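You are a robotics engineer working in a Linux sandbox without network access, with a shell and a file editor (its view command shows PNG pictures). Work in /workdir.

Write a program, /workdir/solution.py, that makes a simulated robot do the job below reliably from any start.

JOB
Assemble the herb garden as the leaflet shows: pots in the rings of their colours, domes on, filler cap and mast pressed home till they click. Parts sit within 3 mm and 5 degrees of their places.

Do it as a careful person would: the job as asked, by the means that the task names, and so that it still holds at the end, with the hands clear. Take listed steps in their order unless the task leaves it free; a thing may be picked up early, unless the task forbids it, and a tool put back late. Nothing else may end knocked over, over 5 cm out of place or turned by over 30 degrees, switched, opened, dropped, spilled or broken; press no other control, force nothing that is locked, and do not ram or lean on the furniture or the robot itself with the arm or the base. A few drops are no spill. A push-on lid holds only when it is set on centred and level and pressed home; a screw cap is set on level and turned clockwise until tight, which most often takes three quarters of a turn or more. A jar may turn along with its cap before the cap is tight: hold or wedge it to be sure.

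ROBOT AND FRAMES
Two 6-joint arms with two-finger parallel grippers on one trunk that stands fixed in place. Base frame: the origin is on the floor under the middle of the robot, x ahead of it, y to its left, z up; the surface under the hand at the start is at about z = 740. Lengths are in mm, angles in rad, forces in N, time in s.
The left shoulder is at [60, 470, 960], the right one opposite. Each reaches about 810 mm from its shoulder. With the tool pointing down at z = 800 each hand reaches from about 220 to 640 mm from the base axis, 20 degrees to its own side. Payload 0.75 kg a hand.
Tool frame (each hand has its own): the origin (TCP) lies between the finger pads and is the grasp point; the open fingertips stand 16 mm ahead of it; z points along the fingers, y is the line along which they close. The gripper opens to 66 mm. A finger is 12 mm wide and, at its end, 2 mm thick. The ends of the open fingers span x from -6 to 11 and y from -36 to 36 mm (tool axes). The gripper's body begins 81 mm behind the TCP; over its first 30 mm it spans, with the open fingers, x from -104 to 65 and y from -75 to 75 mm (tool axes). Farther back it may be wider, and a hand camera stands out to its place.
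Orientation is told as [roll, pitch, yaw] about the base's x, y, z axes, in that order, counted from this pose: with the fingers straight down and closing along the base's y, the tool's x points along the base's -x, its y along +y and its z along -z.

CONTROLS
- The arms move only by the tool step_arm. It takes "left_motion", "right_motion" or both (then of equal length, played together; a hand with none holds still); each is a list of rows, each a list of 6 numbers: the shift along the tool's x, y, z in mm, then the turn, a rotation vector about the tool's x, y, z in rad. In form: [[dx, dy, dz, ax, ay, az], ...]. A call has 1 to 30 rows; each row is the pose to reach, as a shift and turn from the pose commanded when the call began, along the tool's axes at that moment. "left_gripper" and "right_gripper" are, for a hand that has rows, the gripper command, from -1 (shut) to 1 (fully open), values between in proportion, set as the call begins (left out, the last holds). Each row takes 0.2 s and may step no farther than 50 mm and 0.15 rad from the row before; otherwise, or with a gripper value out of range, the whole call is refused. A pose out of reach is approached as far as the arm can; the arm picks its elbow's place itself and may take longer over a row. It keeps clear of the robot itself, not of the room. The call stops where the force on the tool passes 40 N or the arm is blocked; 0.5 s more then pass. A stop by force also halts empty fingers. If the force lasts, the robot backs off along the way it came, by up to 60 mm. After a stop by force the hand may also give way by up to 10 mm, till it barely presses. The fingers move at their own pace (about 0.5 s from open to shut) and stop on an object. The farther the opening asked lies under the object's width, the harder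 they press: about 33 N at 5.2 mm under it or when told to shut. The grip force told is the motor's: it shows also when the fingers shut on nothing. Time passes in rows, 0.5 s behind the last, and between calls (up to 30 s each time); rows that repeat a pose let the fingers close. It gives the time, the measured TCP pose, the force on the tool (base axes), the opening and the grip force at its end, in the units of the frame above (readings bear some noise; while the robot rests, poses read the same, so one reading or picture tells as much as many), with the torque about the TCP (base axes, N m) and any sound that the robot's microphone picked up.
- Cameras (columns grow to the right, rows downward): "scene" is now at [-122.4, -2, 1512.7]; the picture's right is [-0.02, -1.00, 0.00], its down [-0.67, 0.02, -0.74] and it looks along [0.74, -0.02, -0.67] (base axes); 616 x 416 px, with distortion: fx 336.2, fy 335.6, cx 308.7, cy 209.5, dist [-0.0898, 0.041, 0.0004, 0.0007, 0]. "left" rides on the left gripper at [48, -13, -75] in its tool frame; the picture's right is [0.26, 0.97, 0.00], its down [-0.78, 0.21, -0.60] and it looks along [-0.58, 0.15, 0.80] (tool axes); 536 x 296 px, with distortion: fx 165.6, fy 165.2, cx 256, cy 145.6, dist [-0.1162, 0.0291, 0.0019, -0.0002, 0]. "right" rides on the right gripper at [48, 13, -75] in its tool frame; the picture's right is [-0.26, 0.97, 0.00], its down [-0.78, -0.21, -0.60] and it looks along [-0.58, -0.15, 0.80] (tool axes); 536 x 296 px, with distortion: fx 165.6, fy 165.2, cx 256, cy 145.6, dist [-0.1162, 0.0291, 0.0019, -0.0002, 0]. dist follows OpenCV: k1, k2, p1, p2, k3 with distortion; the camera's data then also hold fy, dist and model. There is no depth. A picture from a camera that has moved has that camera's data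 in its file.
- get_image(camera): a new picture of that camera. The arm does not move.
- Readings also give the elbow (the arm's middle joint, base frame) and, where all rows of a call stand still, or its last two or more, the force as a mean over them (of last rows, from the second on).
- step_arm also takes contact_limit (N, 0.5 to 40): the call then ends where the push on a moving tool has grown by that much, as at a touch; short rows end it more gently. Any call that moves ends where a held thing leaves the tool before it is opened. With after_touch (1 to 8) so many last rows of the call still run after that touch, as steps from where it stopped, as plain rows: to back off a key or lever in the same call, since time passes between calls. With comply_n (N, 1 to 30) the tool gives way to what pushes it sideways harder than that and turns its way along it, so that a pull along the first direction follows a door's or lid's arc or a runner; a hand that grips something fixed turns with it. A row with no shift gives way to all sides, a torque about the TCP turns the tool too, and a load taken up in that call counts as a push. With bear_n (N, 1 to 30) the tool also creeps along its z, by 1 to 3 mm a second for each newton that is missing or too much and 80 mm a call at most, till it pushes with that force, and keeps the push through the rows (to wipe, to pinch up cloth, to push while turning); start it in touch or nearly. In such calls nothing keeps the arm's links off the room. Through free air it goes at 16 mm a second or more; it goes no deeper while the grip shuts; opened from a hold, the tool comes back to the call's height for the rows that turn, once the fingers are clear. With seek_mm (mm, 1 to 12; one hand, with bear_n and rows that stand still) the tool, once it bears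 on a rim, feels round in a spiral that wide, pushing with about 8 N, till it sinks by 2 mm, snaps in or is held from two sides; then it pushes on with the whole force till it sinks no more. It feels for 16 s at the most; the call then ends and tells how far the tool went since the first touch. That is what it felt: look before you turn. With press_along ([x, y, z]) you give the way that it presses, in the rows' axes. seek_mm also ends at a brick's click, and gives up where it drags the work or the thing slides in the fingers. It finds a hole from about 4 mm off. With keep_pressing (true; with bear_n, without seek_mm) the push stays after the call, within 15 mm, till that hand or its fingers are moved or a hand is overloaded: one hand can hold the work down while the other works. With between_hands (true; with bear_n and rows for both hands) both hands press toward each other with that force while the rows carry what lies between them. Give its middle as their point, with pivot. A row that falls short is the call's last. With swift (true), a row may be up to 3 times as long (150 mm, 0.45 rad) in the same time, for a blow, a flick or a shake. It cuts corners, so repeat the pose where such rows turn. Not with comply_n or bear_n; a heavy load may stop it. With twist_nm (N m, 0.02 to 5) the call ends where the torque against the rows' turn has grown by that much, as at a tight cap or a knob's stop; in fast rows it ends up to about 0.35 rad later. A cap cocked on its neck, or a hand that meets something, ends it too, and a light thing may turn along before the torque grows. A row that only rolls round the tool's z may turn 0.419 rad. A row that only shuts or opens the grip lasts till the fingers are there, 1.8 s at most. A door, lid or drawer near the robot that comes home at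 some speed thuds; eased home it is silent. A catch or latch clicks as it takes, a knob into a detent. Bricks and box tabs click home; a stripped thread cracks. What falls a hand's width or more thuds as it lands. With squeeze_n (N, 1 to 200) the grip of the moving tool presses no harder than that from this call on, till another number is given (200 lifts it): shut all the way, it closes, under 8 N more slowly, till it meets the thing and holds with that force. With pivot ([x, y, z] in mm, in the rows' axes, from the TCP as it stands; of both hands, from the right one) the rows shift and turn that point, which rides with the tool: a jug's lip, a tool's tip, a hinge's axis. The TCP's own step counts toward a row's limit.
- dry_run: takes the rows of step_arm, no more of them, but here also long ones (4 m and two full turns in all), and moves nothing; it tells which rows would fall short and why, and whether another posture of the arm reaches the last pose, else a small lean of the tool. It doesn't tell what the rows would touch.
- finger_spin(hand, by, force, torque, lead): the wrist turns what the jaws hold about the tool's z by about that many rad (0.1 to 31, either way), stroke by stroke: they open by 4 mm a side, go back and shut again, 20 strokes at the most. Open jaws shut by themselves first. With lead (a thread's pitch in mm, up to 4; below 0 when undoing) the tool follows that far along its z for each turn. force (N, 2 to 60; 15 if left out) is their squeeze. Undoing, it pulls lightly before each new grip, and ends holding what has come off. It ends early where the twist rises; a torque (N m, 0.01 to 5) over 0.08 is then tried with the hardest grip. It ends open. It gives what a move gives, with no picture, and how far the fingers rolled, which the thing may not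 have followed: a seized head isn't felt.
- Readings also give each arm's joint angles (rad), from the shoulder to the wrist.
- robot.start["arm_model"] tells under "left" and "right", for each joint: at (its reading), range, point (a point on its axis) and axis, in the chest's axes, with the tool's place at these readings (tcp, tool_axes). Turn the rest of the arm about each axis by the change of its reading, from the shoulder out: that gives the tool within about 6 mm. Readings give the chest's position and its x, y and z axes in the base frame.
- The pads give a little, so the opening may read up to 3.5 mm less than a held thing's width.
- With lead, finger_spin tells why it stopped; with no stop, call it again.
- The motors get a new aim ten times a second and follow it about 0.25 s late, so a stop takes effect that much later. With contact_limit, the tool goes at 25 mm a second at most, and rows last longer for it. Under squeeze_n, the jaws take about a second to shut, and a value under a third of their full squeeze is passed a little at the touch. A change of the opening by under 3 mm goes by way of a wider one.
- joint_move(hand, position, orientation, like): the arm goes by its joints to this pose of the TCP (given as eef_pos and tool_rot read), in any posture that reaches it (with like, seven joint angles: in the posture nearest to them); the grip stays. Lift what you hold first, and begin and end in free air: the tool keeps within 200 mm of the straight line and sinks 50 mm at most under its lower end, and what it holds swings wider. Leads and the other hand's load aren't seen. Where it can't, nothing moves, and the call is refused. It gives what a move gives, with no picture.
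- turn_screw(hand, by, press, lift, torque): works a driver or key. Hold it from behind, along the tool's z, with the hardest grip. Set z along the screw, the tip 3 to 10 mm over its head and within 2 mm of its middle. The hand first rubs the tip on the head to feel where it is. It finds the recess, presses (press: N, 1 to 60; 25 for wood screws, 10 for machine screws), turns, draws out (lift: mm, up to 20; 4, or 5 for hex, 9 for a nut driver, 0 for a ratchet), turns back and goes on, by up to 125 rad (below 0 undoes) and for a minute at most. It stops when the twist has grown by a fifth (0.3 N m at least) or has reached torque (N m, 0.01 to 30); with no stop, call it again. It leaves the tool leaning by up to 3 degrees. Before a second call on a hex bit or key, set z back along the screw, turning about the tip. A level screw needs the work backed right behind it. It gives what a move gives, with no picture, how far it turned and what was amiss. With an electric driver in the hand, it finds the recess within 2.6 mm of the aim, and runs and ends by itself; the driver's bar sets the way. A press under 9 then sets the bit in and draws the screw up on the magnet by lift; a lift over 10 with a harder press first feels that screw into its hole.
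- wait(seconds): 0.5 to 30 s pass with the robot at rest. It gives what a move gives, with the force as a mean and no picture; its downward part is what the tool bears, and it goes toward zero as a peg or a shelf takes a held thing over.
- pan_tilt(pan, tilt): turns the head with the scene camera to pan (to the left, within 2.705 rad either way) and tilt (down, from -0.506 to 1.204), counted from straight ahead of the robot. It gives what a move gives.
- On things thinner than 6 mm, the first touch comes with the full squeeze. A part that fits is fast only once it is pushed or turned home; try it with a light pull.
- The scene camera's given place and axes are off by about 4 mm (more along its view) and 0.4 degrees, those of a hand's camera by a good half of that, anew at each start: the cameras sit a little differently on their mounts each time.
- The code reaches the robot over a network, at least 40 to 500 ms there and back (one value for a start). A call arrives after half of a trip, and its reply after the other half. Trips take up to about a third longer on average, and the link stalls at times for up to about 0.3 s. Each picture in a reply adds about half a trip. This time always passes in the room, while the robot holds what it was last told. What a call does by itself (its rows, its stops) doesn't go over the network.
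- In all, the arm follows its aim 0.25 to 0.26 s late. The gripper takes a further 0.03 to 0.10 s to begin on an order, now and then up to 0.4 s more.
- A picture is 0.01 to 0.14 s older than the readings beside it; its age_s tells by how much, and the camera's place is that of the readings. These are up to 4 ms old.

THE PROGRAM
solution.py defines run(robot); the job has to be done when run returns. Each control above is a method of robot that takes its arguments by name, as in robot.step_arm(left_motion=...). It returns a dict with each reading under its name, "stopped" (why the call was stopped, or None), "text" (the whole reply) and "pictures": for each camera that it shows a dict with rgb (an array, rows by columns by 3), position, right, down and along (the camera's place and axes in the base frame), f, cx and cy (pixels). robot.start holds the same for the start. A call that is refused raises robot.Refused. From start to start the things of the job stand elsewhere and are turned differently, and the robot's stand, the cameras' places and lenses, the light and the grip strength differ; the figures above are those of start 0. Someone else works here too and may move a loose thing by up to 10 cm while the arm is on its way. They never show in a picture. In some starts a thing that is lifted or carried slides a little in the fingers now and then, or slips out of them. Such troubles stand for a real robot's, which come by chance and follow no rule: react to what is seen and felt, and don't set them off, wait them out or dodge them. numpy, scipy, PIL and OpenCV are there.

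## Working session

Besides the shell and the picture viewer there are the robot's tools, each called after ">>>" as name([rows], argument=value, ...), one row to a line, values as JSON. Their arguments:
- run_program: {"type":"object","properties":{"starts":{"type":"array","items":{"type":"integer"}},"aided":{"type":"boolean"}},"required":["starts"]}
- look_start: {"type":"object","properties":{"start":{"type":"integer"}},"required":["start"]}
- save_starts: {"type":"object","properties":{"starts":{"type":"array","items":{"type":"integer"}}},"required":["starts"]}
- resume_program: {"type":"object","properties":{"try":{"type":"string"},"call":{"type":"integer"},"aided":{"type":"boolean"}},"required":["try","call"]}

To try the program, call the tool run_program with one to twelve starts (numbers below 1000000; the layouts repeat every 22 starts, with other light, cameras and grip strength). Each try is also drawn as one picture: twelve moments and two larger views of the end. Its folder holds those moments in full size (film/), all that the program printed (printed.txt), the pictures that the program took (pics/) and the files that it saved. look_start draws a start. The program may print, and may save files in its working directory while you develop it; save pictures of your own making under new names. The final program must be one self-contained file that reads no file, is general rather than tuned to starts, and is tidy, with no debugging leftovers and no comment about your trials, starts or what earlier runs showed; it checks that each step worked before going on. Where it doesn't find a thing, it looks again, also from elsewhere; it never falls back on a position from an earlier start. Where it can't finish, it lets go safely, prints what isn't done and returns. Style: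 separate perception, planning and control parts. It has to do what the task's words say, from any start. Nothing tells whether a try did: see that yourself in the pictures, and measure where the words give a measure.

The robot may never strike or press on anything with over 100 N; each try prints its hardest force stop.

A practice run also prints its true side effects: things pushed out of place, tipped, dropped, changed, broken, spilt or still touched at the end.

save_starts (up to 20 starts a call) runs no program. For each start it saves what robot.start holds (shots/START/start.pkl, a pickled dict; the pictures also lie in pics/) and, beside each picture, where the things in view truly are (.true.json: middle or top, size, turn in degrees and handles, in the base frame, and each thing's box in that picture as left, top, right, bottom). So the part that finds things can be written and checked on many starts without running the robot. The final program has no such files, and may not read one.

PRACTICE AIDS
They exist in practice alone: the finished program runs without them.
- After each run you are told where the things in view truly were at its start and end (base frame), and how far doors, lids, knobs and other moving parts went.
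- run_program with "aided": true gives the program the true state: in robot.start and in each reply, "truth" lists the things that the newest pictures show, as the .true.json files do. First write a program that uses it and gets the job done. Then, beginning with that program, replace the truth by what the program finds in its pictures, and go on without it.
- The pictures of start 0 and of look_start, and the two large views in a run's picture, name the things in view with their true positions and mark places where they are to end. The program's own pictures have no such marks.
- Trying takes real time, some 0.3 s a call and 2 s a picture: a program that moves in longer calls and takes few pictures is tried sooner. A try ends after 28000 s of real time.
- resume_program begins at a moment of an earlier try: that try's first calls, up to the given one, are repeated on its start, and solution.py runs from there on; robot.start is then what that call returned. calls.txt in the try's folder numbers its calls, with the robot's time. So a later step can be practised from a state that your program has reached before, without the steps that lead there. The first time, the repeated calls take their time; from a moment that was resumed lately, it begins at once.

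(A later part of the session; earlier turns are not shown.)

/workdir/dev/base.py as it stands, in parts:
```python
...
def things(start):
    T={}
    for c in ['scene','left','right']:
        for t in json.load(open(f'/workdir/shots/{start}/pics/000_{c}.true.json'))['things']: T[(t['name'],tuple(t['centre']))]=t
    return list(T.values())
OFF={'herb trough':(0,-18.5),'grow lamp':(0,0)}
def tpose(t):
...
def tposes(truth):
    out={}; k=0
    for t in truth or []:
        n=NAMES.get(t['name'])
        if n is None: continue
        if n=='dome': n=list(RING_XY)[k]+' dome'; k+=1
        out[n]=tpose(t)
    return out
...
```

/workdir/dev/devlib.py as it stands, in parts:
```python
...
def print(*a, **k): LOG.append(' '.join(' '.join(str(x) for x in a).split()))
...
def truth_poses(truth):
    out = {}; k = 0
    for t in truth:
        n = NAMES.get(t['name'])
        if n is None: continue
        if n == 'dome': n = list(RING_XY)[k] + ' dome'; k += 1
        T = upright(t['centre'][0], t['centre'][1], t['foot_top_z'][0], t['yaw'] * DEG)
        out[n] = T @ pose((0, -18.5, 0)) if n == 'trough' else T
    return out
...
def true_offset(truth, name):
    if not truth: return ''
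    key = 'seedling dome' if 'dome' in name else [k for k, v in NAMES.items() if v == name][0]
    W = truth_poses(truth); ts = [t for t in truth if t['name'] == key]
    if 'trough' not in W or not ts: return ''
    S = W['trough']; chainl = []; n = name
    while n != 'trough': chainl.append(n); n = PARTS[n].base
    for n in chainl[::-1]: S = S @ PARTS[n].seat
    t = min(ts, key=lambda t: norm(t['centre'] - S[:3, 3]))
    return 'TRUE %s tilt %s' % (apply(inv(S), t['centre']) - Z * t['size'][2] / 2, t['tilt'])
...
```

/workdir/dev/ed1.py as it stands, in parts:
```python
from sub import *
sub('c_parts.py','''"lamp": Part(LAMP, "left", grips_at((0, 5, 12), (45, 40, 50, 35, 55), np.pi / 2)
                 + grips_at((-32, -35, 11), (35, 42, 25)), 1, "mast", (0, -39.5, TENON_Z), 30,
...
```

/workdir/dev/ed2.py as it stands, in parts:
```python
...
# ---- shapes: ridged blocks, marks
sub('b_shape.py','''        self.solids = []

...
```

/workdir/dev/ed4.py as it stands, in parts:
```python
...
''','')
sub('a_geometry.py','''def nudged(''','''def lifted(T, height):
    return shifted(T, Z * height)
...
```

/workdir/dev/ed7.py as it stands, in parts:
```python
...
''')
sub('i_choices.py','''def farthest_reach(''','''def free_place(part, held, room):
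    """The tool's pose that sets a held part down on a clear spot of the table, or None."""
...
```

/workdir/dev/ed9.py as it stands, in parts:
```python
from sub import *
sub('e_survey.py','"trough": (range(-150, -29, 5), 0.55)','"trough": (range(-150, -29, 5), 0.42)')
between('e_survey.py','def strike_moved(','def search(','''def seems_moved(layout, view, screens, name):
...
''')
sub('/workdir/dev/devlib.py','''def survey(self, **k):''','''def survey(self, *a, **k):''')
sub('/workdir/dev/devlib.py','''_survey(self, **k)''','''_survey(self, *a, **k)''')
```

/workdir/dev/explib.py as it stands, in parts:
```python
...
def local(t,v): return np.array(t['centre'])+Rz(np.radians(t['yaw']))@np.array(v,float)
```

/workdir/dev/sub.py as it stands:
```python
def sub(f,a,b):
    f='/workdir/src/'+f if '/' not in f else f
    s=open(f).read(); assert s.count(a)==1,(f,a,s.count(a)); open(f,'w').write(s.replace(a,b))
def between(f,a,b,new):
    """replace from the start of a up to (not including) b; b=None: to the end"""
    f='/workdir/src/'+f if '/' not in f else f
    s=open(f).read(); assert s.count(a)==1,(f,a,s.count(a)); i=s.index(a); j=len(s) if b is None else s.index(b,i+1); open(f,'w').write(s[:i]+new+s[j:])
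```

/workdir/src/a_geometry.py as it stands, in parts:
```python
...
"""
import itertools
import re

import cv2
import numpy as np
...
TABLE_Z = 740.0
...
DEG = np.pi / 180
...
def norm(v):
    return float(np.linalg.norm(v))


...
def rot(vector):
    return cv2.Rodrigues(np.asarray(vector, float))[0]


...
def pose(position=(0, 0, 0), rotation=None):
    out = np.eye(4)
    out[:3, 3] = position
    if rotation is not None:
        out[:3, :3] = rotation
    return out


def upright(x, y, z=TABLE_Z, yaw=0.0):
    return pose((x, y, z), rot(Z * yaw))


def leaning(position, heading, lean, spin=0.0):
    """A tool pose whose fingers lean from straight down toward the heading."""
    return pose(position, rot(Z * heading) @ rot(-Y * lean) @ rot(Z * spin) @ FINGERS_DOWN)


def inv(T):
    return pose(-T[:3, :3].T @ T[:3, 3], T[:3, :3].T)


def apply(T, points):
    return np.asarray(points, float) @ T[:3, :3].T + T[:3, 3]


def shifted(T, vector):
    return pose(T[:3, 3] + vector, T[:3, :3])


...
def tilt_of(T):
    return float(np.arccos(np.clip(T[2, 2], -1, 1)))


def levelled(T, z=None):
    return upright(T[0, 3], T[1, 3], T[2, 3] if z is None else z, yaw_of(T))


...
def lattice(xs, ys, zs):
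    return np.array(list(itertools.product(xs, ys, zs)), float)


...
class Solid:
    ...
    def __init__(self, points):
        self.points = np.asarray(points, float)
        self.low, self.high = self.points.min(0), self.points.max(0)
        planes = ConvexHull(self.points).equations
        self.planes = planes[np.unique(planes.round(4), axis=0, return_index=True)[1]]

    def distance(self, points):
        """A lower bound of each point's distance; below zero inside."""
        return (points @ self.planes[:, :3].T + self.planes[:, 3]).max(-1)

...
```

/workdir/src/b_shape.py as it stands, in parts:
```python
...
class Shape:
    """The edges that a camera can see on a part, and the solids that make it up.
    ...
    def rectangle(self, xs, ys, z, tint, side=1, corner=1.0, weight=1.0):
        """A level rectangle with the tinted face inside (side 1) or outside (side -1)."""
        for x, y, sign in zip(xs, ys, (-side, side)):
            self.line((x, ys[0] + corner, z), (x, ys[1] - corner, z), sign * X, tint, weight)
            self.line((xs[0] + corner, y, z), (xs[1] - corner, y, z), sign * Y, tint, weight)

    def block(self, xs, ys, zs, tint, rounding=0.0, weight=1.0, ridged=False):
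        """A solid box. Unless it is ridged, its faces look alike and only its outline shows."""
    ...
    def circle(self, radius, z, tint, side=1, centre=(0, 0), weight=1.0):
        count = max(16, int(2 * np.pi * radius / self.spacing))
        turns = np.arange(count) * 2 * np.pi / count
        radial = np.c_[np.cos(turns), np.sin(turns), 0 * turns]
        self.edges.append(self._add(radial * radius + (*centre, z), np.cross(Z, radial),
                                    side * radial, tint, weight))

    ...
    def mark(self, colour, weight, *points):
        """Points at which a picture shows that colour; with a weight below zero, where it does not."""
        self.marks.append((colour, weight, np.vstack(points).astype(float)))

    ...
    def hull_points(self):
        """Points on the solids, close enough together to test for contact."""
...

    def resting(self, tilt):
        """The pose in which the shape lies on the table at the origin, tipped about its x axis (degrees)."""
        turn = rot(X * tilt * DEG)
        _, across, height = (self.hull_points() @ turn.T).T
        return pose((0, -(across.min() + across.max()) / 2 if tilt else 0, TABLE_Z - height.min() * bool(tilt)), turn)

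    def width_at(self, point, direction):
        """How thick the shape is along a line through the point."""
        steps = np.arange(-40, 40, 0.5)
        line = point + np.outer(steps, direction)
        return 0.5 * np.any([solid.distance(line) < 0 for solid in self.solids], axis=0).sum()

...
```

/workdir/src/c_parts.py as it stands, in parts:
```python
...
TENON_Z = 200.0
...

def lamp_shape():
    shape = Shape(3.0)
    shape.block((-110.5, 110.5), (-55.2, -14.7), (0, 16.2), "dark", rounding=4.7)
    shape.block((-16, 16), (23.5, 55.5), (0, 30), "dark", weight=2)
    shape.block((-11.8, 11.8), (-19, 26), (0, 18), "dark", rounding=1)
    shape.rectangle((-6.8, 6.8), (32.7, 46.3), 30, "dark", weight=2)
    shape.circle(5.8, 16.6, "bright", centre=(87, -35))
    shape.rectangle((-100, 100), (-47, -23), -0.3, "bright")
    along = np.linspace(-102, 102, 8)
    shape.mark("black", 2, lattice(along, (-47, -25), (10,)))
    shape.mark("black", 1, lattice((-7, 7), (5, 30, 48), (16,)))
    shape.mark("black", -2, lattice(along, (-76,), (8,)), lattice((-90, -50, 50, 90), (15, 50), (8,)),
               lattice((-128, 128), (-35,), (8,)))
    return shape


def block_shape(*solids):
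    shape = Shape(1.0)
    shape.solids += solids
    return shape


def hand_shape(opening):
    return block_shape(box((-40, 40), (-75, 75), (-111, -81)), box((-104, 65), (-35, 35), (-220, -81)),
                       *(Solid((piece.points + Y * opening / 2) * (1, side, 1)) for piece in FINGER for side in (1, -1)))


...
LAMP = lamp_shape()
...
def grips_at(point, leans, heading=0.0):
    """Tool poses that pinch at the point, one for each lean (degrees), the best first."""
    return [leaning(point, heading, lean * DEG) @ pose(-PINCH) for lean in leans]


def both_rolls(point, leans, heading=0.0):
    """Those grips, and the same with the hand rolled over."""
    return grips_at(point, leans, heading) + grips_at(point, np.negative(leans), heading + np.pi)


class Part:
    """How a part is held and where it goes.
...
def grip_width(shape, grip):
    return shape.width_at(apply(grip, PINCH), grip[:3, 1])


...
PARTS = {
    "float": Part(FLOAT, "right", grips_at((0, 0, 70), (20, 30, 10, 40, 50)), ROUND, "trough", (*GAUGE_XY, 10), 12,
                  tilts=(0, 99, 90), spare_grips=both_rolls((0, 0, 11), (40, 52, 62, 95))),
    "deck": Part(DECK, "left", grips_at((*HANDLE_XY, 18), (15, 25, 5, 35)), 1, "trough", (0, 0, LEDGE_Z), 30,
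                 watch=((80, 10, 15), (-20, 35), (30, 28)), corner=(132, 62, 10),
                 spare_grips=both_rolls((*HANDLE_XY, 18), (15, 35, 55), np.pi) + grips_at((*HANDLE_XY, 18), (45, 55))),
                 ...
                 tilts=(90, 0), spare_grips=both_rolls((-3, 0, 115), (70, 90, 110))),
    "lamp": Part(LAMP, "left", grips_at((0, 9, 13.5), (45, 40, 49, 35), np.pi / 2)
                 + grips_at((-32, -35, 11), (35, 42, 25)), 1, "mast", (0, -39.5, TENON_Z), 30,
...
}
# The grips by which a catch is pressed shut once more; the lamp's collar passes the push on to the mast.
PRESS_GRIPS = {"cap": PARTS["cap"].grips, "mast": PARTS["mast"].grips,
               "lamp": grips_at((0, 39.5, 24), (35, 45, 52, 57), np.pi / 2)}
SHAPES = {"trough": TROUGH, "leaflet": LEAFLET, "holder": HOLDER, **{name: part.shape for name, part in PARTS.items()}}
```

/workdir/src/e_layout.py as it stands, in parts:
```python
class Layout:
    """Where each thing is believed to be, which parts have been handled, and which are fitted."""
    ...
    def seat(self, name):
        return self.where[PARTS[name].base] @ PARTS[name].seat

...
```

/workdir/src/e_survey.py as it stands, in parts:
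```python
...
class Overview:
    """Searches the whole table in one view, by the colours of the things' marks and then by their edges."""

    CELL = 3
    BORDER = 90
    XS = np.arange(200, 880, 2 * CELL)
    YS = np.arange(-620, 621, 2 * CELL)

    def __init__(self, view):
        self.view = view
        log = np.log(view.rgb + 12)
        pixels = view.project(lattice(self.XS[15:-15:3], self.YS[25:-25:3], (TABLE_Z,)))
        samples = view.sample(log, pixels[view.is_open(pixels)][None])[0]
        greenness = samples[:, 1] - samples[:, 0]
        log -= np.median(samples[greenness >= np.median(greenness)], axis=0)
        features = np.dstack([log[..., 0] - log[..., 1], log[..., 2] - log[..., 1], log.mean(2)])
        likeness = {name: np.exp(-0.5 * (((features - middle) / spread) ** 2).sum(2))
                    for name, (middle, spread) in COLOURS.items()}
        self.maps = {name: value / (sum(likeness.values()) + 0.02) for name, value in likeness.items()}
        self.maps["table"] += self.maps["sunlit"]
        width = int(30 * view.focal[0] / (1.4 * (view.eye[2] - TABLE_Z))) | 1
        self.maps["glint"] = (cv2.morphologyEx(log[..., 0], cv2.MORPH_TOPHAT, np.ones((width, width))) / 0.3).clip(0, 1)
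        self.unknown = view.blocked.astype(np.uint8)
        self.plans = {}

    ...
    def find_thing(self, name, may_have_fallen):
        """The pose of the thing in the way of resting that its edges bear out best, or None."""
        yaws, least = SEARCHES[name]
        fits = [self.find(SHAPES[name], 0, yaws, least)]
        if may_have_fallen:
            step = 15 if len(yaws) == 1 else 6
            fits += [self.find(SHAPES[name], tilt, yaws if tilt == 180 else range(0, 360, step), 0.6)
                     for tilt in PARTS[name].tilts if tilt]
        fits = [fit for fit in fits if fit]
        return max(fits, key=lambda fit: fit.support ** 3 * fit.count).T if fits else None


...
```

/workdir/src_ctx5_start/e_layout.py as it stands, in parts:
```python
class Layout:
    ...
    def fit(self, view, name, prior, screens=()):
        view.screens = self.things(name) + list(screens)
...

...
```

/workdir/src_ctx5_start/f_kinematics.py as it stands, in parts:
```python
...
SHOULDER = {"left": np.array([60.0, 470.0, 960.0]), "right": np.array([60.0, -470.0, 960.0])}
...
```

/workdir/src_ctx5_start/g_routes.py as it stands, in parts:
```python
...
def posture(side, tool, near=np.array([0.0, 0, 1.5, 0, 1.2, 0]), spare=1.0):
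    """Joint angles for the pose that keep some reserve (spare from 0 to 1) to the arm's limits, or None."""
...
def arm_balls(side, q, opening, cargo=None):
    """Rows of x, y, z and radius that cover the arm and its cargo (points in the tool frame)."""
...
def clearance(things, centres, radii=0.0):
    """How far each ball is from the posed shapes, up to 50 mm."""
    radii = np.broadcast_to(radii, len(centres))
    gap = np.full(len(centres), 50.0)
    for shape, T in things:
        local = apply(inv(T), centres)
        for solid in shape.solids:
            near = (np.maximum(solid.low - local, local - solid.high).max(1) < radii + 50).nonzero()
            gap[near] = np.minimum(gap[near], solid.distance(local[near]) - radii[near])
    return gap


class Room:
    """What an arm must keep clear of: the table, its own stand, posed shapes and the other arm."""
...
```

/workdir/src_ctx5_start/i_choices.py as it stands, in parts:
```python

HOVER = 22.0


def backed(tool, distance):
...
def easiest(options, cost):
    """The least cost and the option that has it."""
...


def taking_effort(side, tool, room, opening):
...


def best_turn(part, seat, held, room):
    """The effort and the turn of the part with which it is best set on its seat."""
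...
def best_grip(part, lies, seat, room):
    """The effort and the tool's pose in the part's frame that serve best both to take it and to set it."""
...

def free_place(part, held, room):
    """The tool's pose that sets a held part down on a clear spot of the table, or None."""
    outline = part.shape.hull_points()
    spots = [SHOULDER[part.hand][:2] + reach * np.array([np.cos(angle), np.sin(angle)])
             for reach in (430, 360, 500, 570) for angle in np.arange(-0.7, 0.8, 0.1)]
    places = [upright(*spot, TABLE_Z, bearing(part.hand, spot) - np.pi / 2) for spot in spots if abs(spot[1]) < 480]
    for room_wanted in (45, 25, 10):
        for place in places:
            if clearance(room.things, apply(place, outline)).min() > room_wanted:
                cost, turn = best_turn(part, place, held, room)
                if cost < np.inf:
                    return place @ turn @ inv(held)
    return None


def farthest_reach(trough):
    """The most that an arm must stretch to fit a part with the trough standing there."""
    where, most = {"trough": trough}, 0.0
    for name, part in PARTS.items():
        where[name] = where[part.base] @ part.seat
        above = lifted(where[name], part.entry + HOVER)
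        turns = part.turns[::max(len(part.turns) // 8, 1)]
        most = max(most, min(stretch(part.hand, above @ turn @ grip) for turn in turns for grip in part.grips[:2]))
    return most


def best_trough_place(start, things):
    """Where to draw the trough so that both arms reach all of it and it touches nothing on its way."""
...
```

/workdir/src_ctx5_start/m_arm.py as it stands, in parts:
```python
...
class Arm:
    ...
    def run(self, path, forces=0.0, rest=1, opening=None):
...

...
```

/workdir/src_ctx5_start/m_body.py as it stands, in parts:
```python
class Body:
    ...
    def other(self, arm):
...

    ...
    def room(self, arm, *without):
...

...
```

```bash
cd /workdir/dev; for s in 100 101 104 105 106 107 108 109 110 111; do echo "-- $s"; sed -n '/== lamp/,$p' ../runs/022_start$s/log.txt | grep " off " | tail -5 | sed 's/F \[.*TRUE/TRUE/' | cut -c1-130; done
```

```text
-- 100
v208 off [-0.41 -1.35 36.73] rot [0.03 0.33 0.09] TRUE [-0.03 -1.77 36. ] tilt 0
v209 off [-0.41 -0.29 31.04] rot [0.14 0.01 0.04] TRUE [-0.42 -0.85 30. ] tilt 0
v210 off [-0.96 -0.36 28.93] rot [0.19 0.19 0.22] TRUE [-0.42 -0.85 28. ] tilt 0
v212 off [-0.38 0.19 18.51] rot [-0.27 0.23 0.41] TRUE [ 0.5 -0.46 18. ] tilt 0
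v214 off [-0.08 0.38 0.8 ] rot [-0.32 -0.04 0.45] TRUE [ 0.5 -0.46 1. ] tilt 1
-- 101
v159 off [-0.37 -0.53 38.98] rot [ 0.27 0.15 -0.06] TRUE [-0.02 -0.45 39. ] tilt 0
v160 off [-0.49 -0.17 33.3 ] rot [ 0.01 0.15 -0.06] TRUE [-0.02 -0.45 33. ] tilt 0
v161 off [-0.57 -0.13 31.57] rot [0.07 0.34 0.16] TRUE [-0.02 -0.45 31. ] tilt 0
v163 off [ 0.78 0.45 19.23] rot [-0.43 0.23 0.59] TRUE [ 0.49 0.87 18. ] tilt 0
v165 off [0.6 0.51 0.26] rot [-0.48 0.04 0.24] TRUE [0.49 0.87 0. ] tilt 1
-- 104
v197 off [ 0.42 -1.29 32.68] rot [ 0.22 -0.15 -0.03] TRUE [ 1.28 -2.3 32. ] tilt 1
v198 off [ 0.69 -0.5 36.38] rot [-0.09 -0.3 -0.03] TRUE [ 1.81 -0.99 36. ] tilt 1
v199 off [ 0.14 -0.43 35.04] rot [-0.05 -0.28 0.14] TRUE [ 0.89 -1.38 34. ] tilt 1
v201 off [-0.57 -0.2 18.9 ] rot [-0.35 -0.23 0.29] TRUE [-0.42 -0.85 19. ] tilt 0
v203 off [-0.54 -0.08 2.46] rot [-0.49 0.43 0.03] TRUE [-0.42 -0.85 2. ] tilt 0
-- 105
v193 off [ 0.07 -0.93 47.45] rot [-0.55 -0.36 -0.02] TRUE [ 0.55 -1.37 46. ] tilt 1
v194 off [ 0.5 -0.63 30.16] rot [ 0.42 0.11 -0.58] TRUE [ 1.53 -1.18 29. ] tilt 1
v195 off [-0.68 -0.49 28.29] rot [ 0.56 0.22 -0.4 ] TRUE [ 0.36 -0.39 28. ] tilt 1
v197 off [-1.2 -0.18 15.52] rot [0.16 0.31 0.04] TRUE [-0.63 -0.58 15. ] tilt 1
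v199 off [-1.52 0.09 -0.03] rot [-0.16 -0. 0.09] TRUE [ 0.36 -0.39 0. ] tilt 1
-- 106
v162 off [ 1. 1.12 38.29] rot [-0.27 -0.29 0.01] TRUE [ 1. 1. 37.] tilt 1
v163 off [ 0.65 -0.25 34.1 ] rot [-0.1 -0.35 0.06] TRUE [ 1. -1. 33.] tilt 1
v164 off [ 0.73 -0.8 34.77] rot [-0.34 -0.32 0.18] TRUE [ 1. -1. 34.] tilt 1
v166 off [-0.86 -0.44 12.39] rot [0.57 0.18 0.21] TRUE [ 0. -1. 12.] tilt 1
v168 off [-0.66 -0.14 0.28] rot [0.07 0.21 0.18] TRUE [0. 0. 0.] tilt 1
-- 107
v194 off [ 1.11 -0.03 40.02] rot [-0.05 0.17 -0.04] TRUE [ 2.72 0.77 39. ] tilt 0
v195 off [ 0.04 0.45 33.54] rot [-0.02 0.02 0.07] TRUE [ 1.4 1.27 32. ] tilt 0
v196 off [ 0.05 0.86 32.22] rot [0.01 0.1 0.19] TRUE [ 0.49 0.87 31. ] tilt 0
v198 off [ 1.07 2.81 19.09] rot [ -0.1 -17.69 0.17] TRUE [ 1.71 -1.87 17. ] tilt 18
v200 off [0.24 0.74 3.19] rot [-0.79 -1.17 0.16] TRUE [-0.02 -0.45 2. ] tilt 2
-- 108
v193 off [ 0.84 -2.33 32.14] rot [ 0.09 0.6 -0.56] TRUE [ 1.23 -2.13 31. ] tilt 1
v194 off [-0.03 -0.61 33.15] rot [-0.02 0.15 0.02] TRUE [ 1.03 -1.16 33. ] tilt 0
v195 off [-0.13 -0.82 31.26] rot [0.07 0.34 0.12] TRUE [ 1.03 -1.16 31. ] tilt 0
v197 off [-0.18 0.25 18.39] rot [-0.29 0.11 0.31] TRUE [ 0.82 -0.18 19. ] tilt 0
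v199 off [-0.43 0.76 0.11] rot [-0.39 0.58 0.31] TRUE [0.61 0.8 0. ] tilt 0
-- 109
v186 off [-0.81 -0.96 33.51] rot [-0.04 0.2 0.13] TRUE [-0.49 -0.99 33. ] tilt 1
v187 off [ 0.09 -0.89 33.14] rot [-0.1 -0.03 -0.01] TRUE [ 0.51 -1. 33. ] tilt 1
v188 off [ 0.23 -0.93 32.18] rot [0.02 0.2 0.15] TRUE [ 0.51 -1. 32. ] tilt 1
v190 off [ 0.35 0.37 21.95] rot [-0.14 0.03 0.16] TRUE [ 0.54 1. 21. ] tilt 1
v192 off [0.41 0.28 2.95] rot [-0.43 0.19 0.54] TRUE [0.54 1. 3. ] tilt 1
-- 110
v216 off [ 1.16 1.23 37.22] rot [-0.16 -0.27 -0.03] TRUE [ 1.4 1.27 37. ] tilt 1
v217 off [-0.13 -0.44 34.61] rot [0.06 0.33 0.16] TRUE [ 0.89 -0.05 34. ] tilt 1
v218 off [ 0.17 -0.61 33.38] rot [0.22 0.46 0.01] TRUE [-0.02 -0.45 32. ] tilt 1
v220 off [-1.02 -0.05 20.03] rot [-0.04 0.22 -0.19] TRUE [-0.02 -0.45 18. ] tilt 1
v222 off [-1.16 -0.26 2.74] rot [ 0.28 -0.27 -0.25] TRUE [-0.02 -0.45 2. ] tilt 1
-- 111
v192 off [ 0.82 0.54 30.53] rot [-0.1 -0.17 -0.03] TRUE [ 1. 0. 30.] tilt 1
v193 off [ 0.61 -0.19 34.22] rot [-0.18 0.08 -0.23] TRUE [ 1. -1. 33.] tilt 0
v194 off [-0.3 -0.07 34.79] rot [-0.42 0.31 -0.13] TRUE [ 0. 0. 34.] tilt 0
v196 off [ 0.25 -0.31 17.28] rot [-0.2 0.52 0.29] TRUE [ 1. 0. 17.] tilt 1
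v198 off [0.25 0.05 0.78] rot [-0.44 0.11 0.15] TRUE [1. 0. 0.] tilt 1
```

```bash
cd /workdir/dev; grep -h "seated" ../runs/022_start1*/log.txt | sed 's/.*| \([a-z ]*\) \([0-9.]*\)\/.*/\1 \2/' | awk '{n=$(NF-1); if(!(n in m)||$NF<m[n])m[n]=$NF; c[n]++; s[n]+=$NF} END{for(k in m)print k,m[k],s[k]/c[k],c[k]}'
python - <<'E'
from sub import *
between('c_parts.py','def lamp_shape','def block_shape','''def lamp_shape():
    """The lamp's origin lies at the mouth of the hole in its collar."""
    shape = Shape(3.0)
    shape.block((-110.5, 110.5), (-94.7, -54.2), (0, 16.2), "dark", rounding=4.7)
    shape.block((-16, 16), (-16, 16), (0, 30), "dark", weight=2)
    shape.block((-11.8, 11.8), (-58.5, -13.5), (0, 18), "dark", rounding=1)
    shape.rectangle((-6.8, 6.8), (-6.8, 6.8), 30, "dark", weight=2)
    shape.circle(5.8, 16.6, "bright", centre=(87, -74.5))
    shape.rectangle((-101, 101), (-87, -62), -0.3, "bright")
    along = np.linspace(-102, 102, 8)
    shape.mark("black", 2, lattice(along, (-86, -64), (10,)))
    shape.mark("black", 1, lattice((-7, 7), (-34, -9, 9), (16,)))
    shape.mark("black", -2, lattice(along, (-115,), (8,)), lattice((-90, -50, 50, 90), (-24, 11), (8,)),
               lattice((-128, 128), (-74,), (8,)))
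    return shape


''')
between('c_parts.py','    "lamp": Part(','}\n# The grips','''    "lamp": Part(LAMP, "left", grips_at((0, -30.5, 13.5), (45, 40, 49, 35), np.pi / 2)
                 + grips_at((-32, -74.5, 11), (35, 42, 25)), 1, "mast", (0, 0, TENON_Z), 30,
                 watch=((0, 0, 15), (-15, 32), (55, 32)), tilts=(0, -90, 170),
                 spare_grips=both_rolls((0, -30.5, 5), (135, 145, 190), np.pi / 2)
                 + both_rolls((0, -33.5, 12), (0, 20), np.pi / 2) + grips_at((0, -33.5, 14), (55,), np.pi / 2)),
''')
sub('c_parts.py','grips_at((0, 39.5, 24), (35, 45, 52, 57)','grips_at((0, 0, 24), (35, 45, 52, 57)')
sub('e_survey.py','np.arange(200, 880, 2 * CELL)','np.arange(200, 910, 2 * CELL)')
sub('e_survey.py','self.XS[15:-15:3]','self.XS[15:-20:3]')
sub('e_survey.py','''        """The pose of the thing in the way of resting that its edges bear out best, or None."""''','''        """The pose of the thing, or None. Of the ways to rest that fit well, the one that explains most counts."""''')
sub('e_survey.py','''        return max(fits, key=lambda fit: fit.support ** 3 * fit.count).T if fits else None
''','''        good = [fit for fit in fits if all(fit.support > other.support - 0.07 for other in fits)]
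        return max(good, key=lambda fit: fit.count).T if good else None
''')
between('b_shape.py','    def resting(','    def width_at(','''    def lowest(self, T):
        return min(apply(T, solid.points)[:, 2].min() for solid in self.solids)

    def middle(self, T):
        return apply(T, (np.min([s.low for s in self.solids], 0) + np.max([s.high for s in self.solids], 0)) / 2)

    def resting(self, tilt):
        """The pose in which the shape rests on the table at the origin, tipped about its x axis (degrees)."""
        T = pose(rotation=rot(X * tilt * DEG))
        return shifted(T, (0, -self.middle(T)[1], TABLE_Z - self.lowest(T)) if tilt else TABLE_Z * Z)

''')
between('i_choices.py','def free_place','def farthest_reach','''def clear_spots(side, room, count=4):
    """The roomiest spots of the table within easy reach, some way apart."""
    spots = np.array([SHOULDER[side] * (1, 1, 0) + (reach * np.cos(angle), reach * np.sin(angle), TABLE_Z + 20)
                      for reach in (430, 480, 380, 530, 330, 580) for angle in np.arange(-1.1, 1.15, 0.1)])
    spots, chosen = spots[np.abs(spots[:, 1]) < 450], []
    for spot in spots[np.argsort(-clearance(room.things, spots, 100.0), kind="stable")]:
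        if all(norm(spot - other) > 110 for other in chosen):
            chosen.append(spot)
    return chosen[:count]


class Regrasp:
    """Plans how a part that cannot be fitted as it lies is set down anew, several times over if need be.

    For each grip and each place on the table it works out the effort that still lies ahead from there.
    """

    def __init__(self, part, seat, room):
        self.part, self.room, self.grips = part, room, part.grips + part.spare_grips
        outline = part.shape.hull_points()
        stops = [(upright(*spot[:2], 0, yaw * DEG) @ part.shape.resting(tilt), 5 + 2 * rank)
                 for spot in clear_spots(part.hand, room) for yaw in range(0, 360, 30)
                 for rank, tilt in enumerate(part.tilts)]
        stops = [stop for stop in stops if clearance(room.things, apply(stop[0], outline)).min() > 20]
        self.places, tolls = [place for place, _ in stops], [toll for _, toll in stops]
        quarter_turns = part.turns[::max(len(part.turns) // 4, 1)]
        reaching = np.reshape([self.best_tool(place, grip, quarter_turns)[0]
                               for place in self.places for grip in self.grips], (-1, len(self.grips)))
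        self.after_grip = np.r_[[rank / 2 + best_turn(part, seat, inv(grip), room)[0]
                                 for rank, grip in enumerate(part.grips)], [np.inf] * len(part.spare_grips)]
        for _ in range(REGRASPS):
            self.after_place = tolls + (reaching + self.after_grip).min(1)
            self.after_grip = np.vstack([self.after_grip, reaching + self.after_place[:, None]]).min(0)

    def best_tool(self, place, grip, turns):
        """The effort and the tool's pose with which the part is best gripped like that at the place."""
        def cost(tool):
            if tool[2, 2] > -0.4 or abs(tool[2, 1]) > 0.25:
                return np.inf
            return taking_effort(self.part.hand, tool, self.room, grip_width(self.part.shape, grip) + 12)

        return easiest([place @ turn @ grip for turn in turns], cost)

    def next_grip(self, lies):
        """The tool's pose in the part's frame by which to take it, or None."""
        options = [self.best_tool(lies, grip, self.part.turns) for grip in self.grips]
        costs = self.after_grip + [cost for cost, _ in options]
        return inv(lies) @ options[costs.argmin()][1] if costs.min() < np.inf else None

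    def next_place(self, held):
        """The place where to set the held part down and the tool's pose for it; any place, if none leads on."""
        best, least = (None, None), np.inf
        for place, ahead in sorted(zip(self.places, self.after_place.clip(0, 200)), key=lambda pair: pair[1]):
            if ahead < least:
                cost, tool = self.best_tool(place, inv(held), self.part.turns)
                if ahead + cost < least:
                    best, least = (place, tool), ahead + cost
        return best


''')
sub('i_choices.py','HOVER = 22.0\n','HOVER = 22.0\nREGRASPS = 4\n')
sub('base.py'.join(['/workdir/dev/','']),"'grow lamp':(0,0)}","'grow lamp':(0,39.5)}")
sub('/workdir/dev/devlib.py',"out[n] = T @ pose((0, -18.5, 0)) if n == 'trough' else T","out[n] = T @ pose((0, {'trough': -18.5, 'lamp': 39.5}.get(n, 0), 0))")
sub('/workdir/dev/devlib.py',"    t = min(ts, key","    if name == 'lamp': S = S @ pose((0, -39.5, 0))\n    t = min(ts, key")
E
cat > u9.py <<'E'
from base import *
import time
# simulate regrasp sequences on true layouts
def scene(start,name):
    W=tposes(things(start)); W['holder']=levelled(W['mast'],TABLE_Z); L=Layout(); L.where=dict(W)
    L.where['leaflet']=upright(790,-130,TABLE_Z,-88*DEG)
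    if name!='float':
        L.where['trough']=best_trough_place(W['trough'],L.things('trough','float'))
    for n in PARTS:
        if n==name: break
        L.where[n]=L.seat(n)
    return L
def room_for(L,name):
    part=PARTS[name]; o='left' if part.hand=='right' else 'right'; home=leaning(SHOULDER[o]+(280,0,70),0,0)
    return Room(L.things(name)+[(hand_shape(66),home)],arm_balls(o,posture(o,home),66))
def simulate(L,name,lies,R=None,verbose=False):
    part=PARTS[name]; room=room_for(L,name); seat=L.seat(name); out=[]
    for k in range(5):
        c,g=best_grip(part,lies,seat,room)
        if c<np.inf: return out+['fit %.1f'%c]
        R=R or Regrasp(part,seat,room); g=R.next_grip(lies)
        if g is None: return out+['NONE']
        place,tool=R.next_place(inv(g))
        if tool is None: return out+['NOPLACE']
        lean=lambda T:np.arccos(-T[2,2])/DEG*(1 if T[2,0]<0.01 else -1)
        out.append('(%.0f>%.0f t%.0f @%.0f,%.0f)'%(lean(lies@g),lean(tool),tilt_of(place)/DEG,*place[:2,3])); lies=place
    return out+['LOOP']
if __name__=='__main__':
  rng=np.random.default_rng(0)
  for name in sys.argv[1:]:
    for start in (1,15):
        L=scene(start,name); part=PARTS[name]; room=room_for(L,name); t0=time.time(); R=Regrasp(part,L.seat(name),room); print(name,start,'%.1fs'%(time.time()-t0),len(R.places),np.round(R.after_grip,1),[s[:2].round() for s in clear_spots(part.hand,room)])
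        for tilt in part.tilts:
            n=0; res=[]
            while n<8:
                sg=1 if part.hand=='left' else -1
                T=upright(rng.uniform(280,650),sg*rng.uniform(60,450),0,rng.uniform(0,6.28))@part.shape.resting(tilt)
                if clearance(room.things,apply(T,part.shape.hull_points())).min()<8: continue
                n+=1; r=simulate(L,name,T,R); res.append(r)
            print('  tilt',tilt,[f'{len(r)-1}:{r[-1]}' for r in res],max(res,key=len))
E
export OMP_NUM_THREADS=1; (timeout 560 python u9.py lamp mast deck float > /tmp/a.txt 2>&1 &  timeout 560 python u9.py cap "green pot" "green dome" > /tmp/b.txt 2>&1; wait); cat /tmp/a.txt /tmp/b.txt
```

```text
pot 0.73 0.803056 36
deck 0.70 0.8325 12
lamp 0.80 0.917 10
dome 0.77 0.841667 36
float 0.76 0.848333 12
lamp 1 15.6s 144 [ 1.9  3.1  2.7  5.1  2.6  3.4  3.4 12.  10.9 21.2 10.1 10.2 20.3 13.2 15.  15.1 15.8  9.7] [array([456., 303.]), array([488., 427.]), array([566., 313.]), array([637., 412.])]
  tilt 0 ['0:fit 7.6', '0:fit 8.0', '0:fit 8.5', '0:fit 11.1', '0:fit 10.6', '0:fit 6.8', '1:fit 7.4', '1:fit 5.8'] ['(0>0 t0 @488,427)', 'fit 7.4']
  tilt -90 ['0:fit 2.4', '0:fit 3.0', '1:fit 2.5', '1:fit 2.5', '0:fit 2.0', '1:fit 2.5', '0:fit 3.5', '0:fit 6.3'] ['(-45>-45 t90 @488,442)', 'fit 2.5']
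  tilt 170 ['1:fit 2.5', '1:fit 2.5', '1:fit 2.5', '0:NONE', '1:fit 2.5', '1:fit 2.5', '0:NONE', '1:fit 2.5'] ['(-45>55 t90 @480,440)', 'fit 2.5']
lamp 15 15.8s 144 [ 1.9  3.1  2.7  5.1  2.6  3.4  3.4 12.  10.9 21.2 10.1 10.2 20.3 13.2 15.  15.1 15.8  9.7] [array([456., 303.]), array([488., 427.]), array([566., 313.]), array([637., 412.])]
  tilt 0 ['0:fit 6.8', '0:NONE', '0:NONE', '1:fit 7.4', '0:fit 9.6', '0:fit 8.1', '0:fit 8.5', '0:fit 8.1'] ['(0>0 t0 @488,427)', 'fit 7.4']
  tilt -90 ['0:fit 2.8', '0:NONE', '0:fit 5.2', '0:NONE', '0:fit 3.6', '0:fit 2.1', '1:fit 2.5', '0:fit 4.1'] ['(-45>-45 t90 @488,442)', 'fit 2.5']
  tilt 170 ['1:fit 2.5', '2:fit 2.5', '2:fit 2.5', '0:NONE', '1:fit 2.5', '1:fit 2.5', '1:fit 2.5', '2:fit 2.5'] ['(0>0 t170 @597,296)', '(55>-45 t90 @488,442)', 'fit 2.5']
mast 1 14.8s 96 [ 1.   1.6  2.3  3.3 17.2 16.1 19.1 19.3 17.2 18.2] [array([ 488., -427.]), array([ 456., -303.]), array([ 637., -412.]), array([ 332., -284.])]
  tilt 90 ['0:fit 16.7', '1:fit 7.7', '0:fit 8.3', '0:fit 7.8', '0:fit 8.7', '1:fit 8.5', '1:fit 8.0', '1:fit 7.7'] ['(0>0 t90 @233,-341)', 'fit 7.7']
  tilt 0 ['0:fit 2.7', '0:fit 2.5', '0:fit 3.0', '0:fit 3.5', '0:fit 2.4', '0:fit 3.4', '0:fit 3.1', '0:fit 2.9'] ['fit 2.7']
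mast 15 14.2s 92 [ 1.   1.6  2.3  3.3 17.4 16.2 19.1 19.3 17.2 18.1] [array([ 488., -427.]), array([ 410., -322.]), array([ 637., -412.]), array([ 312., -257.])]
  tilt 90 ['0:fit 8.0', '1:fit 8.5', '0:fit 7.7', '1:fit 7.8', '0:fit 8.4', '1:fit 8.5', '1:fit 7.8', '0:fit 8.0'] ['(0>0 t90 @545,-526)', 'fit 8.5']
  tilt 0 ['0:fit 2.2', '0:fit 2.6', '0:fit 3.1', '0:fit 2.3', '0:fit 3.4', '0:fit 3.4', '0:fit 3.1', '0:fit 2.4'] ['fit 2.2']
deck 1 3.0s 18 [ 1.7  2.5  2.4  4.3 11.8 12.6 12.1  9.3  9.4  inf 13.2 13.3] [array([350., 312.]), array([388., 437.]), array([637., 412.]), array([265., 212.])]
  tilt 0 ['0:fit 4.9', '0:fit 3.9', '0:fit 3.3', '0:fit 5.4', '0:fit 4.4', '0:fit 5.2', '1:fit 3.3', '1:fit 3.3'] ['(-15>-15 t0 @350,312)', 'fit 3.3']
deck 15 5.2s 32 [ 1.7  2.5  2.4  4.3 11.1 11.8 11.9  8.9  9.1  inf 10.  10.1] [array([456., 303.]), array([488., 427.]), array([579., 365.]), array([332., 284.])]
  tilt 0 ['0:fit 5.5', '0:fit 4.3', '0:fit 8.6', '0:fit 4.8', '0:fit 3.1', '0:fit 3.3', '1:fit 3.0', '0:fit 3.1'] ['(-15>-15 t0 @488,427)', 'fit 3.0']
float 1 35.4s 144 [ 4.8  1.8  7.9  2.8  4.1 14.3 13.6 16.6 16.7 13.6 19.3 18.7 17.4] [array([ 327., -133.]), array([346., -24.]), array([ 312., -257.]), array([ 637., -412.])]
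  tilt 0 ['0:fit 3.7', '0:fit 3.5', '0:fit 3.0', '0:fit 2.7', '0:fit 2.8', '0:fit 3.4', '0:fit 2.7', '0:fit 2.2'] ['fit 3.7']
  tilt 99 ['1:fit 2.6', '1:fit 5.8', '1:fit 5.5', '1:fit 5.5', '1:fit 5.5', '1:fit 5.8', '1:fit 5.8', '0:NONE'] ['(-47>52 t0 @346,-24)', 'fit 2.6']
  tilt 90 ['1:fit 5.8', '1:fit 2.6', '1:fit 2.6', '0:fit 6.2', '1:fit 2.6', '1:fit 5.5', '0:NONE', '1:fit 2.2'] ['(-5>-5 t90 @333,-293)', 'fit 5.8']
float 15 34.7s 135 [ 1.2  1.5  6.3  3.1  4.3 13.4 12.7 18.3 18.4 11.9 19.6 19.1 17.7] [array([300.,   2.]), array([ 292., -108.]), array([ 437., -264.]), array([ 587., -417.])]
  tilt 0 ['0:fit 1.9', '0:fit 1.4', '0:fit 2.2', '0:fit 5.4', '0:fit 1.6', '0:fit 2.1', '0:fit 6.3', '0:fit 3.3'] ['fit 1.9']
  tilt 99 ['1:fit 6.4', '1:fit 6.4', '1:fit 6.4', '1:fit 1.4', '1:fit 1.7', '1:fit 6.4', '1:fit 1.4', '1:fit 6.4'] ['(-4>5 t90 @587,-376)', 'fit 6.4']
  tilt 90 ['0:fit 8.0', '0:NONE', '1:fit 6.4', '0:NONE', '1:fit 6.4', '1:fit 1.7', '1:fit 1.7', '0:fit 5.8'] ['(-5>-5 t90 @587,-376)', 'fit 6.4']
```

```bash
cd /workdir/dev; python - <<'E'
from sub import *
sub('i_choices.py','''        reaching = np.reshape([self.best_tool(place, grip, quarter_turns)[0]
                               for place in self.places for grip in self.grips], (-1, len(self.grips)))
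''','''        reaching = np.reshape([self.best_tool(place, grip, quarter_turns[:4 if abs(place[2, 2]) < 0.9 else 1])[0]
                               for place in self.places for grip in self.grips], (-1, len(self.grips)))
''')
sub('i_choices.py','''        def cost(tool):
            if tool[2, 2] > -0.4 or abs(tool[2, 1]) > 0.25:
                return np.inf
            return taking_effort(self.part.hand, tool, self.room, grip_width(self.part.shape, grip) + 12)

        return easiest([place @ turn @ grip for turn in turns], cost)
''','''        tools = [place @ turn @ grip for turn in turns]
        from_above = [tool for tool in tools if tool[2, 2] < -0.4 and abs(tool[2, 1]) < 0.25]
        if not from_above:
            return np.inf, None
        opening = grip_width(self.part.shape, grip) + 12
        return easiest(from_above, lambda tool: taking_effort(self.part.hand, tool, self.room, opening))
''')
E
cat > u10.py <<'E'
from u9 import *
import cProfile,pstats
name='cap'; L=scene(1,name); part=PARTS[name]; room=room_for(L,name)
cProfile.run('R=Regrasp(part,L.seat(name),room)','/tmp/p'); pstats.Stats('/tmp/p').sort_stats('cumtime').print_stats(14)
E
OMP_NUM_THREADS=1 python u10.py | tail -24 | cut -c1-150
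```

```text
Tue Dec 22 03:48:52 2026    /tmp/p

         2449138 function calls in 17.239 seconds

   Ordered by: cumulative time
   List reduced from 200 to 14 due to restriction <14>

   ncalls  tottime  percall  cumtime  percall filename:lineno(function)
        1    0.000    0.000   17.239   17.239 {built-in method builtins.exec}
        1    0.000    0.000   17.239   17.239 <string>:1(<module>)
        1    0.019    0.019   17.239   17.239 /workdir/src/i_choices.py:91(__init__)
     1253    0.013    0.000   16.224    0.013 /workdir/src/i_choices.py:26(easiest)
     1368    0.067    0.000   15.800    0.012 /workdir/src/i_choices.py:12(effort)
     2160    0.051    0.000   14.866    0.007 /workdir/src/i_choices.py:108(best_tool)
     1248    0.003    0.000   14.472    0.012 /workdir/src/i_choices.py:115(<lambda>)
     1248    0.012    0.000   14.469    0.012 /workdir/src/i_choices.py:32(taking_effort)
     1020    3.193    0.003    8.718    0.009 /workdir/src/g_routes.py:84(clearance)
      875    0.142    0.000    8.676    0.010 /workdir/src/g_routes.py:103(gaps)
   140568    3.756    0.000    3.756    0.000 {method 'reduce' of 'numpy.ufunc' objects}
    97777    0.156    0.000    3.622    0.000 {method 'max' of 'numpy.ndarray' objects}
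     4268    0.330    0.000    3.448    0.001 /workdir/src/g_routes.py:73(arm_balls)
```

```bash
cd /workdir/dev; python - <<'E'
from sub import *
sub('a_geometry.py','import itertools\nimport re\n','import itertools\nimport re\nfrom functools import cached_property\n')
sub('b_shape.py','''    def middle(self, T):
        return apply(T, (np.min([s.low for s in self.solids], 0) + np.max([s.high for s in self.solids], 0)) / 2)
''','''    def middle(self, T):
        return apply(T, np.mean(self.bounds, axis=0))
''')
sub('b_shape.py','''    def lowest(self, T):''','''    @cached_property
    def bounds(self):
        points = np.vstack([solid.points for solid in self.solids])
        return points.min(0), points.max(0)

    def lowest(self, T):''')
sub('a_geometry.py','''        self.low, self.high = self.points.min(0), self.points.max(0)
''','')
sub('g_routes.py','''        local = apply(inv(T), centres)
        for solid in shape.solids:
            near = (np.maximum(solid.low - local, local - solid.high).max(1) < radii + 50).nonzero()
            gap[near] = np.minimum(gap[near], solid.distance(local[near]) - radii[near])
''','''        (low, high), local = shape.bounds, apply(inv(T), centres)
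        near = np.flatnonzero(np.maximum.reduce([*(low - local).T, *(local - high).T]) < radii + 50)
        if len(near):
            distance = np.min([solid.distance(local[near]) for solid in shape.solids], axis=0)
            gap[near] = np.minimum(gap[near], distance - radii[near])
''')
sub('a_geometry.py','''        return (points @ self.planes[:, :3].T + self.planes[:, 3]).max(-1)''','''        return (self.planes[:, :3] @ points.T + self.planes[:, 3:]).max(0)''')
E
grep -n "\.low\b\|\.high\b\|\.distance(" ../src/*; OMP_NUM_THREADS=1 python u10.py | tail -24 | cut -c1-150 | head -20;  export OMP_NUM_THREADS=1; (timeout 500 python -u u9.py cap "green dome" > /tmp/a.txt 2>&1 &  timeout 500 python -u u9.py  "green pot"  > /tmp/b.txt 2>&1; wait); cat /tmp/a.txt /tmp/b.txt
```

```text
../src/b_shape.py:130:        return 0.5 * np.any([solid.distance(line) < 0 for solid in self.solids], axis=0).sum()
../src/g_routes.py:92:            distance = np.min([solid.distance(local[near]) for solid in shape.solids], axis=0)
Tue Dec 22 03:49:19 2026    /tmp/p

         2372906 function calls in 12.990 seconds

   Ordered by: cumulative time
   List reduced from 210 to 14 due to restriction <14>

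   ncalls  tottime  percall  cumtime  percall filename:lineno(function)
        1    0.000    0.000   12.990   12.990 {built-in method builtins.exec}
        1    0.000    0.000   12.990   12.990 <string>:1(<module>)
        1    0.020    0.020   12.990   12.990 /workdir/src/i_choices.py:91(__init__)
     1253    0.014    0.000   12.314    0.010 /workdir/src/i_choices.py:26(easiest)
     1368    0.072    0.000   11.882    0.009 /workdir/src/i_choices.py:12(effort)
     2160    0.056    0.000   11.272    0.005 /workdir/src/i_choices.py:108(best_tool)
     1248    0.003    0.000   10.893    0.009 /workdir/src/i_choices.py:115(<lambda>)
     1248    0.014    0.000   10.891    0.009 /workdir/src/i_choices.py:32(taking_effort)
      875    0.151    0.000    4.321    0.005 /workdir/src/g_routes.py:104(gaps)
     1020    1.421    0.001    4.007    0.004 /workdir/src/g_routes.py:84(clearance)
     4268    0.357    0.000    3.675    0.001 /workdir/src/g_routes.py:73(arm_balls)
     7376    0.195    0.000    2.891    0.000 /workdir/src/g_routes.py:16(posture)
cap 1 10.0s 144 [ 3.   4.6  3.3  7.   7.4 17.9 16.3 17.6 18.7 16.4 17.8 27.  28.1 26.7 48.4] [array([ 290., -233.]), array([ 637., -412.]), array([504., -96.]), array([ 415., -227.])]
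  tilt 0 ['0:fit 5.8', '0:fit 9.3', '0:fit 6.2', '0:fit 6.2', '0:fit 11.3', '0:fit 5.8', '0:fit 6.5', '0:fit 5.8'] ['fit 5.8']
  tilt 90 ['0:NONE', '1:fit 8.0', '1:fit 8.0', '0:NONE', '0:NONE', '0:fit 9.0', '0:NONE', '1:fit 8.0'] ['(0>0 t90 @281,-233)', 'fit 8.0']
  tilt 180 ['2:fit 8.0', '2:fit 8.0', '0:NONE', '2:fit 8.0', '2:fit 8.0', '2:fit 8.0', '2:fit 8.0', '2:fit 8.0'] ['(-35>55 t90 @406,-227)', '(0>0 t90 @281,-233)', 'fit 8.0']
cap 15 10.7s 144 [ 3.   4.6  3.3  7.   7.4 18.5 16.2 17.2 18.9 16.1 17.7 27.1 25.2 26.3 46.6] [array([ 519., -328.]), array([504., -96.]), array([ 350., -312.]), array([ 265., -212.])]
  tilt 0 ['0:fit 8.7', '0:fit 8.7', '0:fit 10.7', '0:fit 15.2', '0:fit 6.1', '0:fit 6.2', '0:fit 9.5', '0:fit 5.9'] ['fit 8.7']
  tilt 90 ['2:fit 7.9', '1:fit 7.9', '0:fit 11.8', '1:fit 8.4', '0:NONE', '1:fit 8.4', '0:NONE', '0:NONE'] ['(-35>-35 t90 @523,-336)', '(0>0 t90 @341,-312)', 'fit 7.9']
  tilt 180 ['2:fit 7.9', '2:fit 7.9', '0:NONE', '0:NONE', '3:fit 7.9', '2:fit 7.9', '2:fit 7.9', '3:fit 7.9'] ['(35>35 t180 @350,-312)', '(-35>55 t90 @510,-328)', '(0>0 t90 @341,-312)', 'fit 7.9']
green dome 1 8.4s 144 [ 3.   2.8  9.2  4.8 10.2 11.8 11.4 14.5 17.3 16.  11.9 16.8 15.6 15.2 24.9] [array([ 456., -303.]), array([ 383., -404.]), array([ 332., -284.]), array([ 539., -143.])]
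  tilt 0 ['0:fit 4.7', '0:fit 3.6', '0:fit 4.4', '0:fit 4.4', '0:fit 3.9', '0:fit 4.9', '0:fit 5.8', '0:fit 3.8'] ['fit 4.7']
  tilt 180 ['1:fit 5.2', '1:fit 5.1', '1:fit 5.1', '1:fit 5.1', '1:fit 5.2', '1:fit 5.1', '1:fit 5.2', '1:fit 5.1'] ['(-35>55 t90 @434,-290)', 'fit 5.2']
  tilt 90 ['0:fit 7.2', '1:fit 4.7', '0:fit 6.7', '0:fit 7.2', '0:fit 13.2', '1:fit 4.7', '1:fit 4.7', '0:fit 5.1'] ['(0>0 t90 @310,-296)', 'fit 4.7']
green dome 15 8.8s 144 [ 3.   2.8  9.2  4.8 10.2 11.8 11.4 14.5 16.  15.7 12.4 17.3 15.6 15.2 25. ] [array([ 438., -432.]), array([ 410., -322.]), array([ 312., -257.]), array([ 539., -143.])]
  tilt 0 ['0:fit 4.2', '0:fit 5.1', '0:fit 6.0', '0:fit 5.9', '0:fit 4.9', '0:fit 3.9', '0:fit 4.0', '0:fit 4.2'] ['fit 4.2']
  tilt 180 ['1:fit 4.9', '1:fit 5.3', '1:fit 4.9', '1:fit 4.9', '1:fit 5.3', '1:fit 4.9', '1:fit 4.9', '1:fit 4.9'] ['(-35>55 t90 @388,-309)', 'fit 4.9']
  tilt 90 ['1:fit 4.8', '0:fit 5.5', '0:fit 4.8', '1:fit 4.8', '0:fit 6.4', '1:fit 4.8', '0:NONE', '0:fit 7.3'] ['(35>35 t90 @397,-344)', 'fit 4.8']
green pot 1 7.9s 96 [ 7.6  5.2 11.2  6.9  8.2 12.1 13.  12.  14.  12.6 12.5 15.1 14.3] [array([ 312., -257.]), array([ 637., -412.]), array([504., -96.]), array([ 375., -372.])]
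  tilt 0 ['0:fit 6.2', '0:fit 8.1', '0:fit 5.8', '0:fit 6.8', '0:fit 7.7', '0:fit 7.1', '0:fit 7.7', '0:fit 5.6'] ['fit 6.2']
  tilt 80 ['0:NONE', '0:NONE', '0:NONE', '0:fit 6.1', '0:NONE', '1:fit 6.1', '1:fit 5.7', '1:fit 6.1'] ['(0>0 t80 @394,-404)', 'fit 6.1']
green pot 15 9.3s 96 [ 7.6  5.2 11.5  6.9  8.2 12.9 12.9 12.9 13.  12.8 13.2 14.9 14.3] [array([ 375., -372.]), array([ 519., -328.]), array([504., -96.]), array([ 265., -212.])]
  tilt 0 ['0:fit 7.3', '0:fit 7.1', '0:fit 6.8', '0:fit 7.2', '0:fit 7.3', '0:fit 5.9', '0:fit 6.1', '0:fit 7.8'] ['fit 7.3']
  tilt 80 ['1:fit 5.6', '0:fit 11.8', '0:fit 7.7', '0:fit 5.9', '0:fit 9.6', '0:NONE', '1:fit 6.6', '0:fit 7.1'] ['(0>0 t80 @338,-372)', 'fit 5.6']
```

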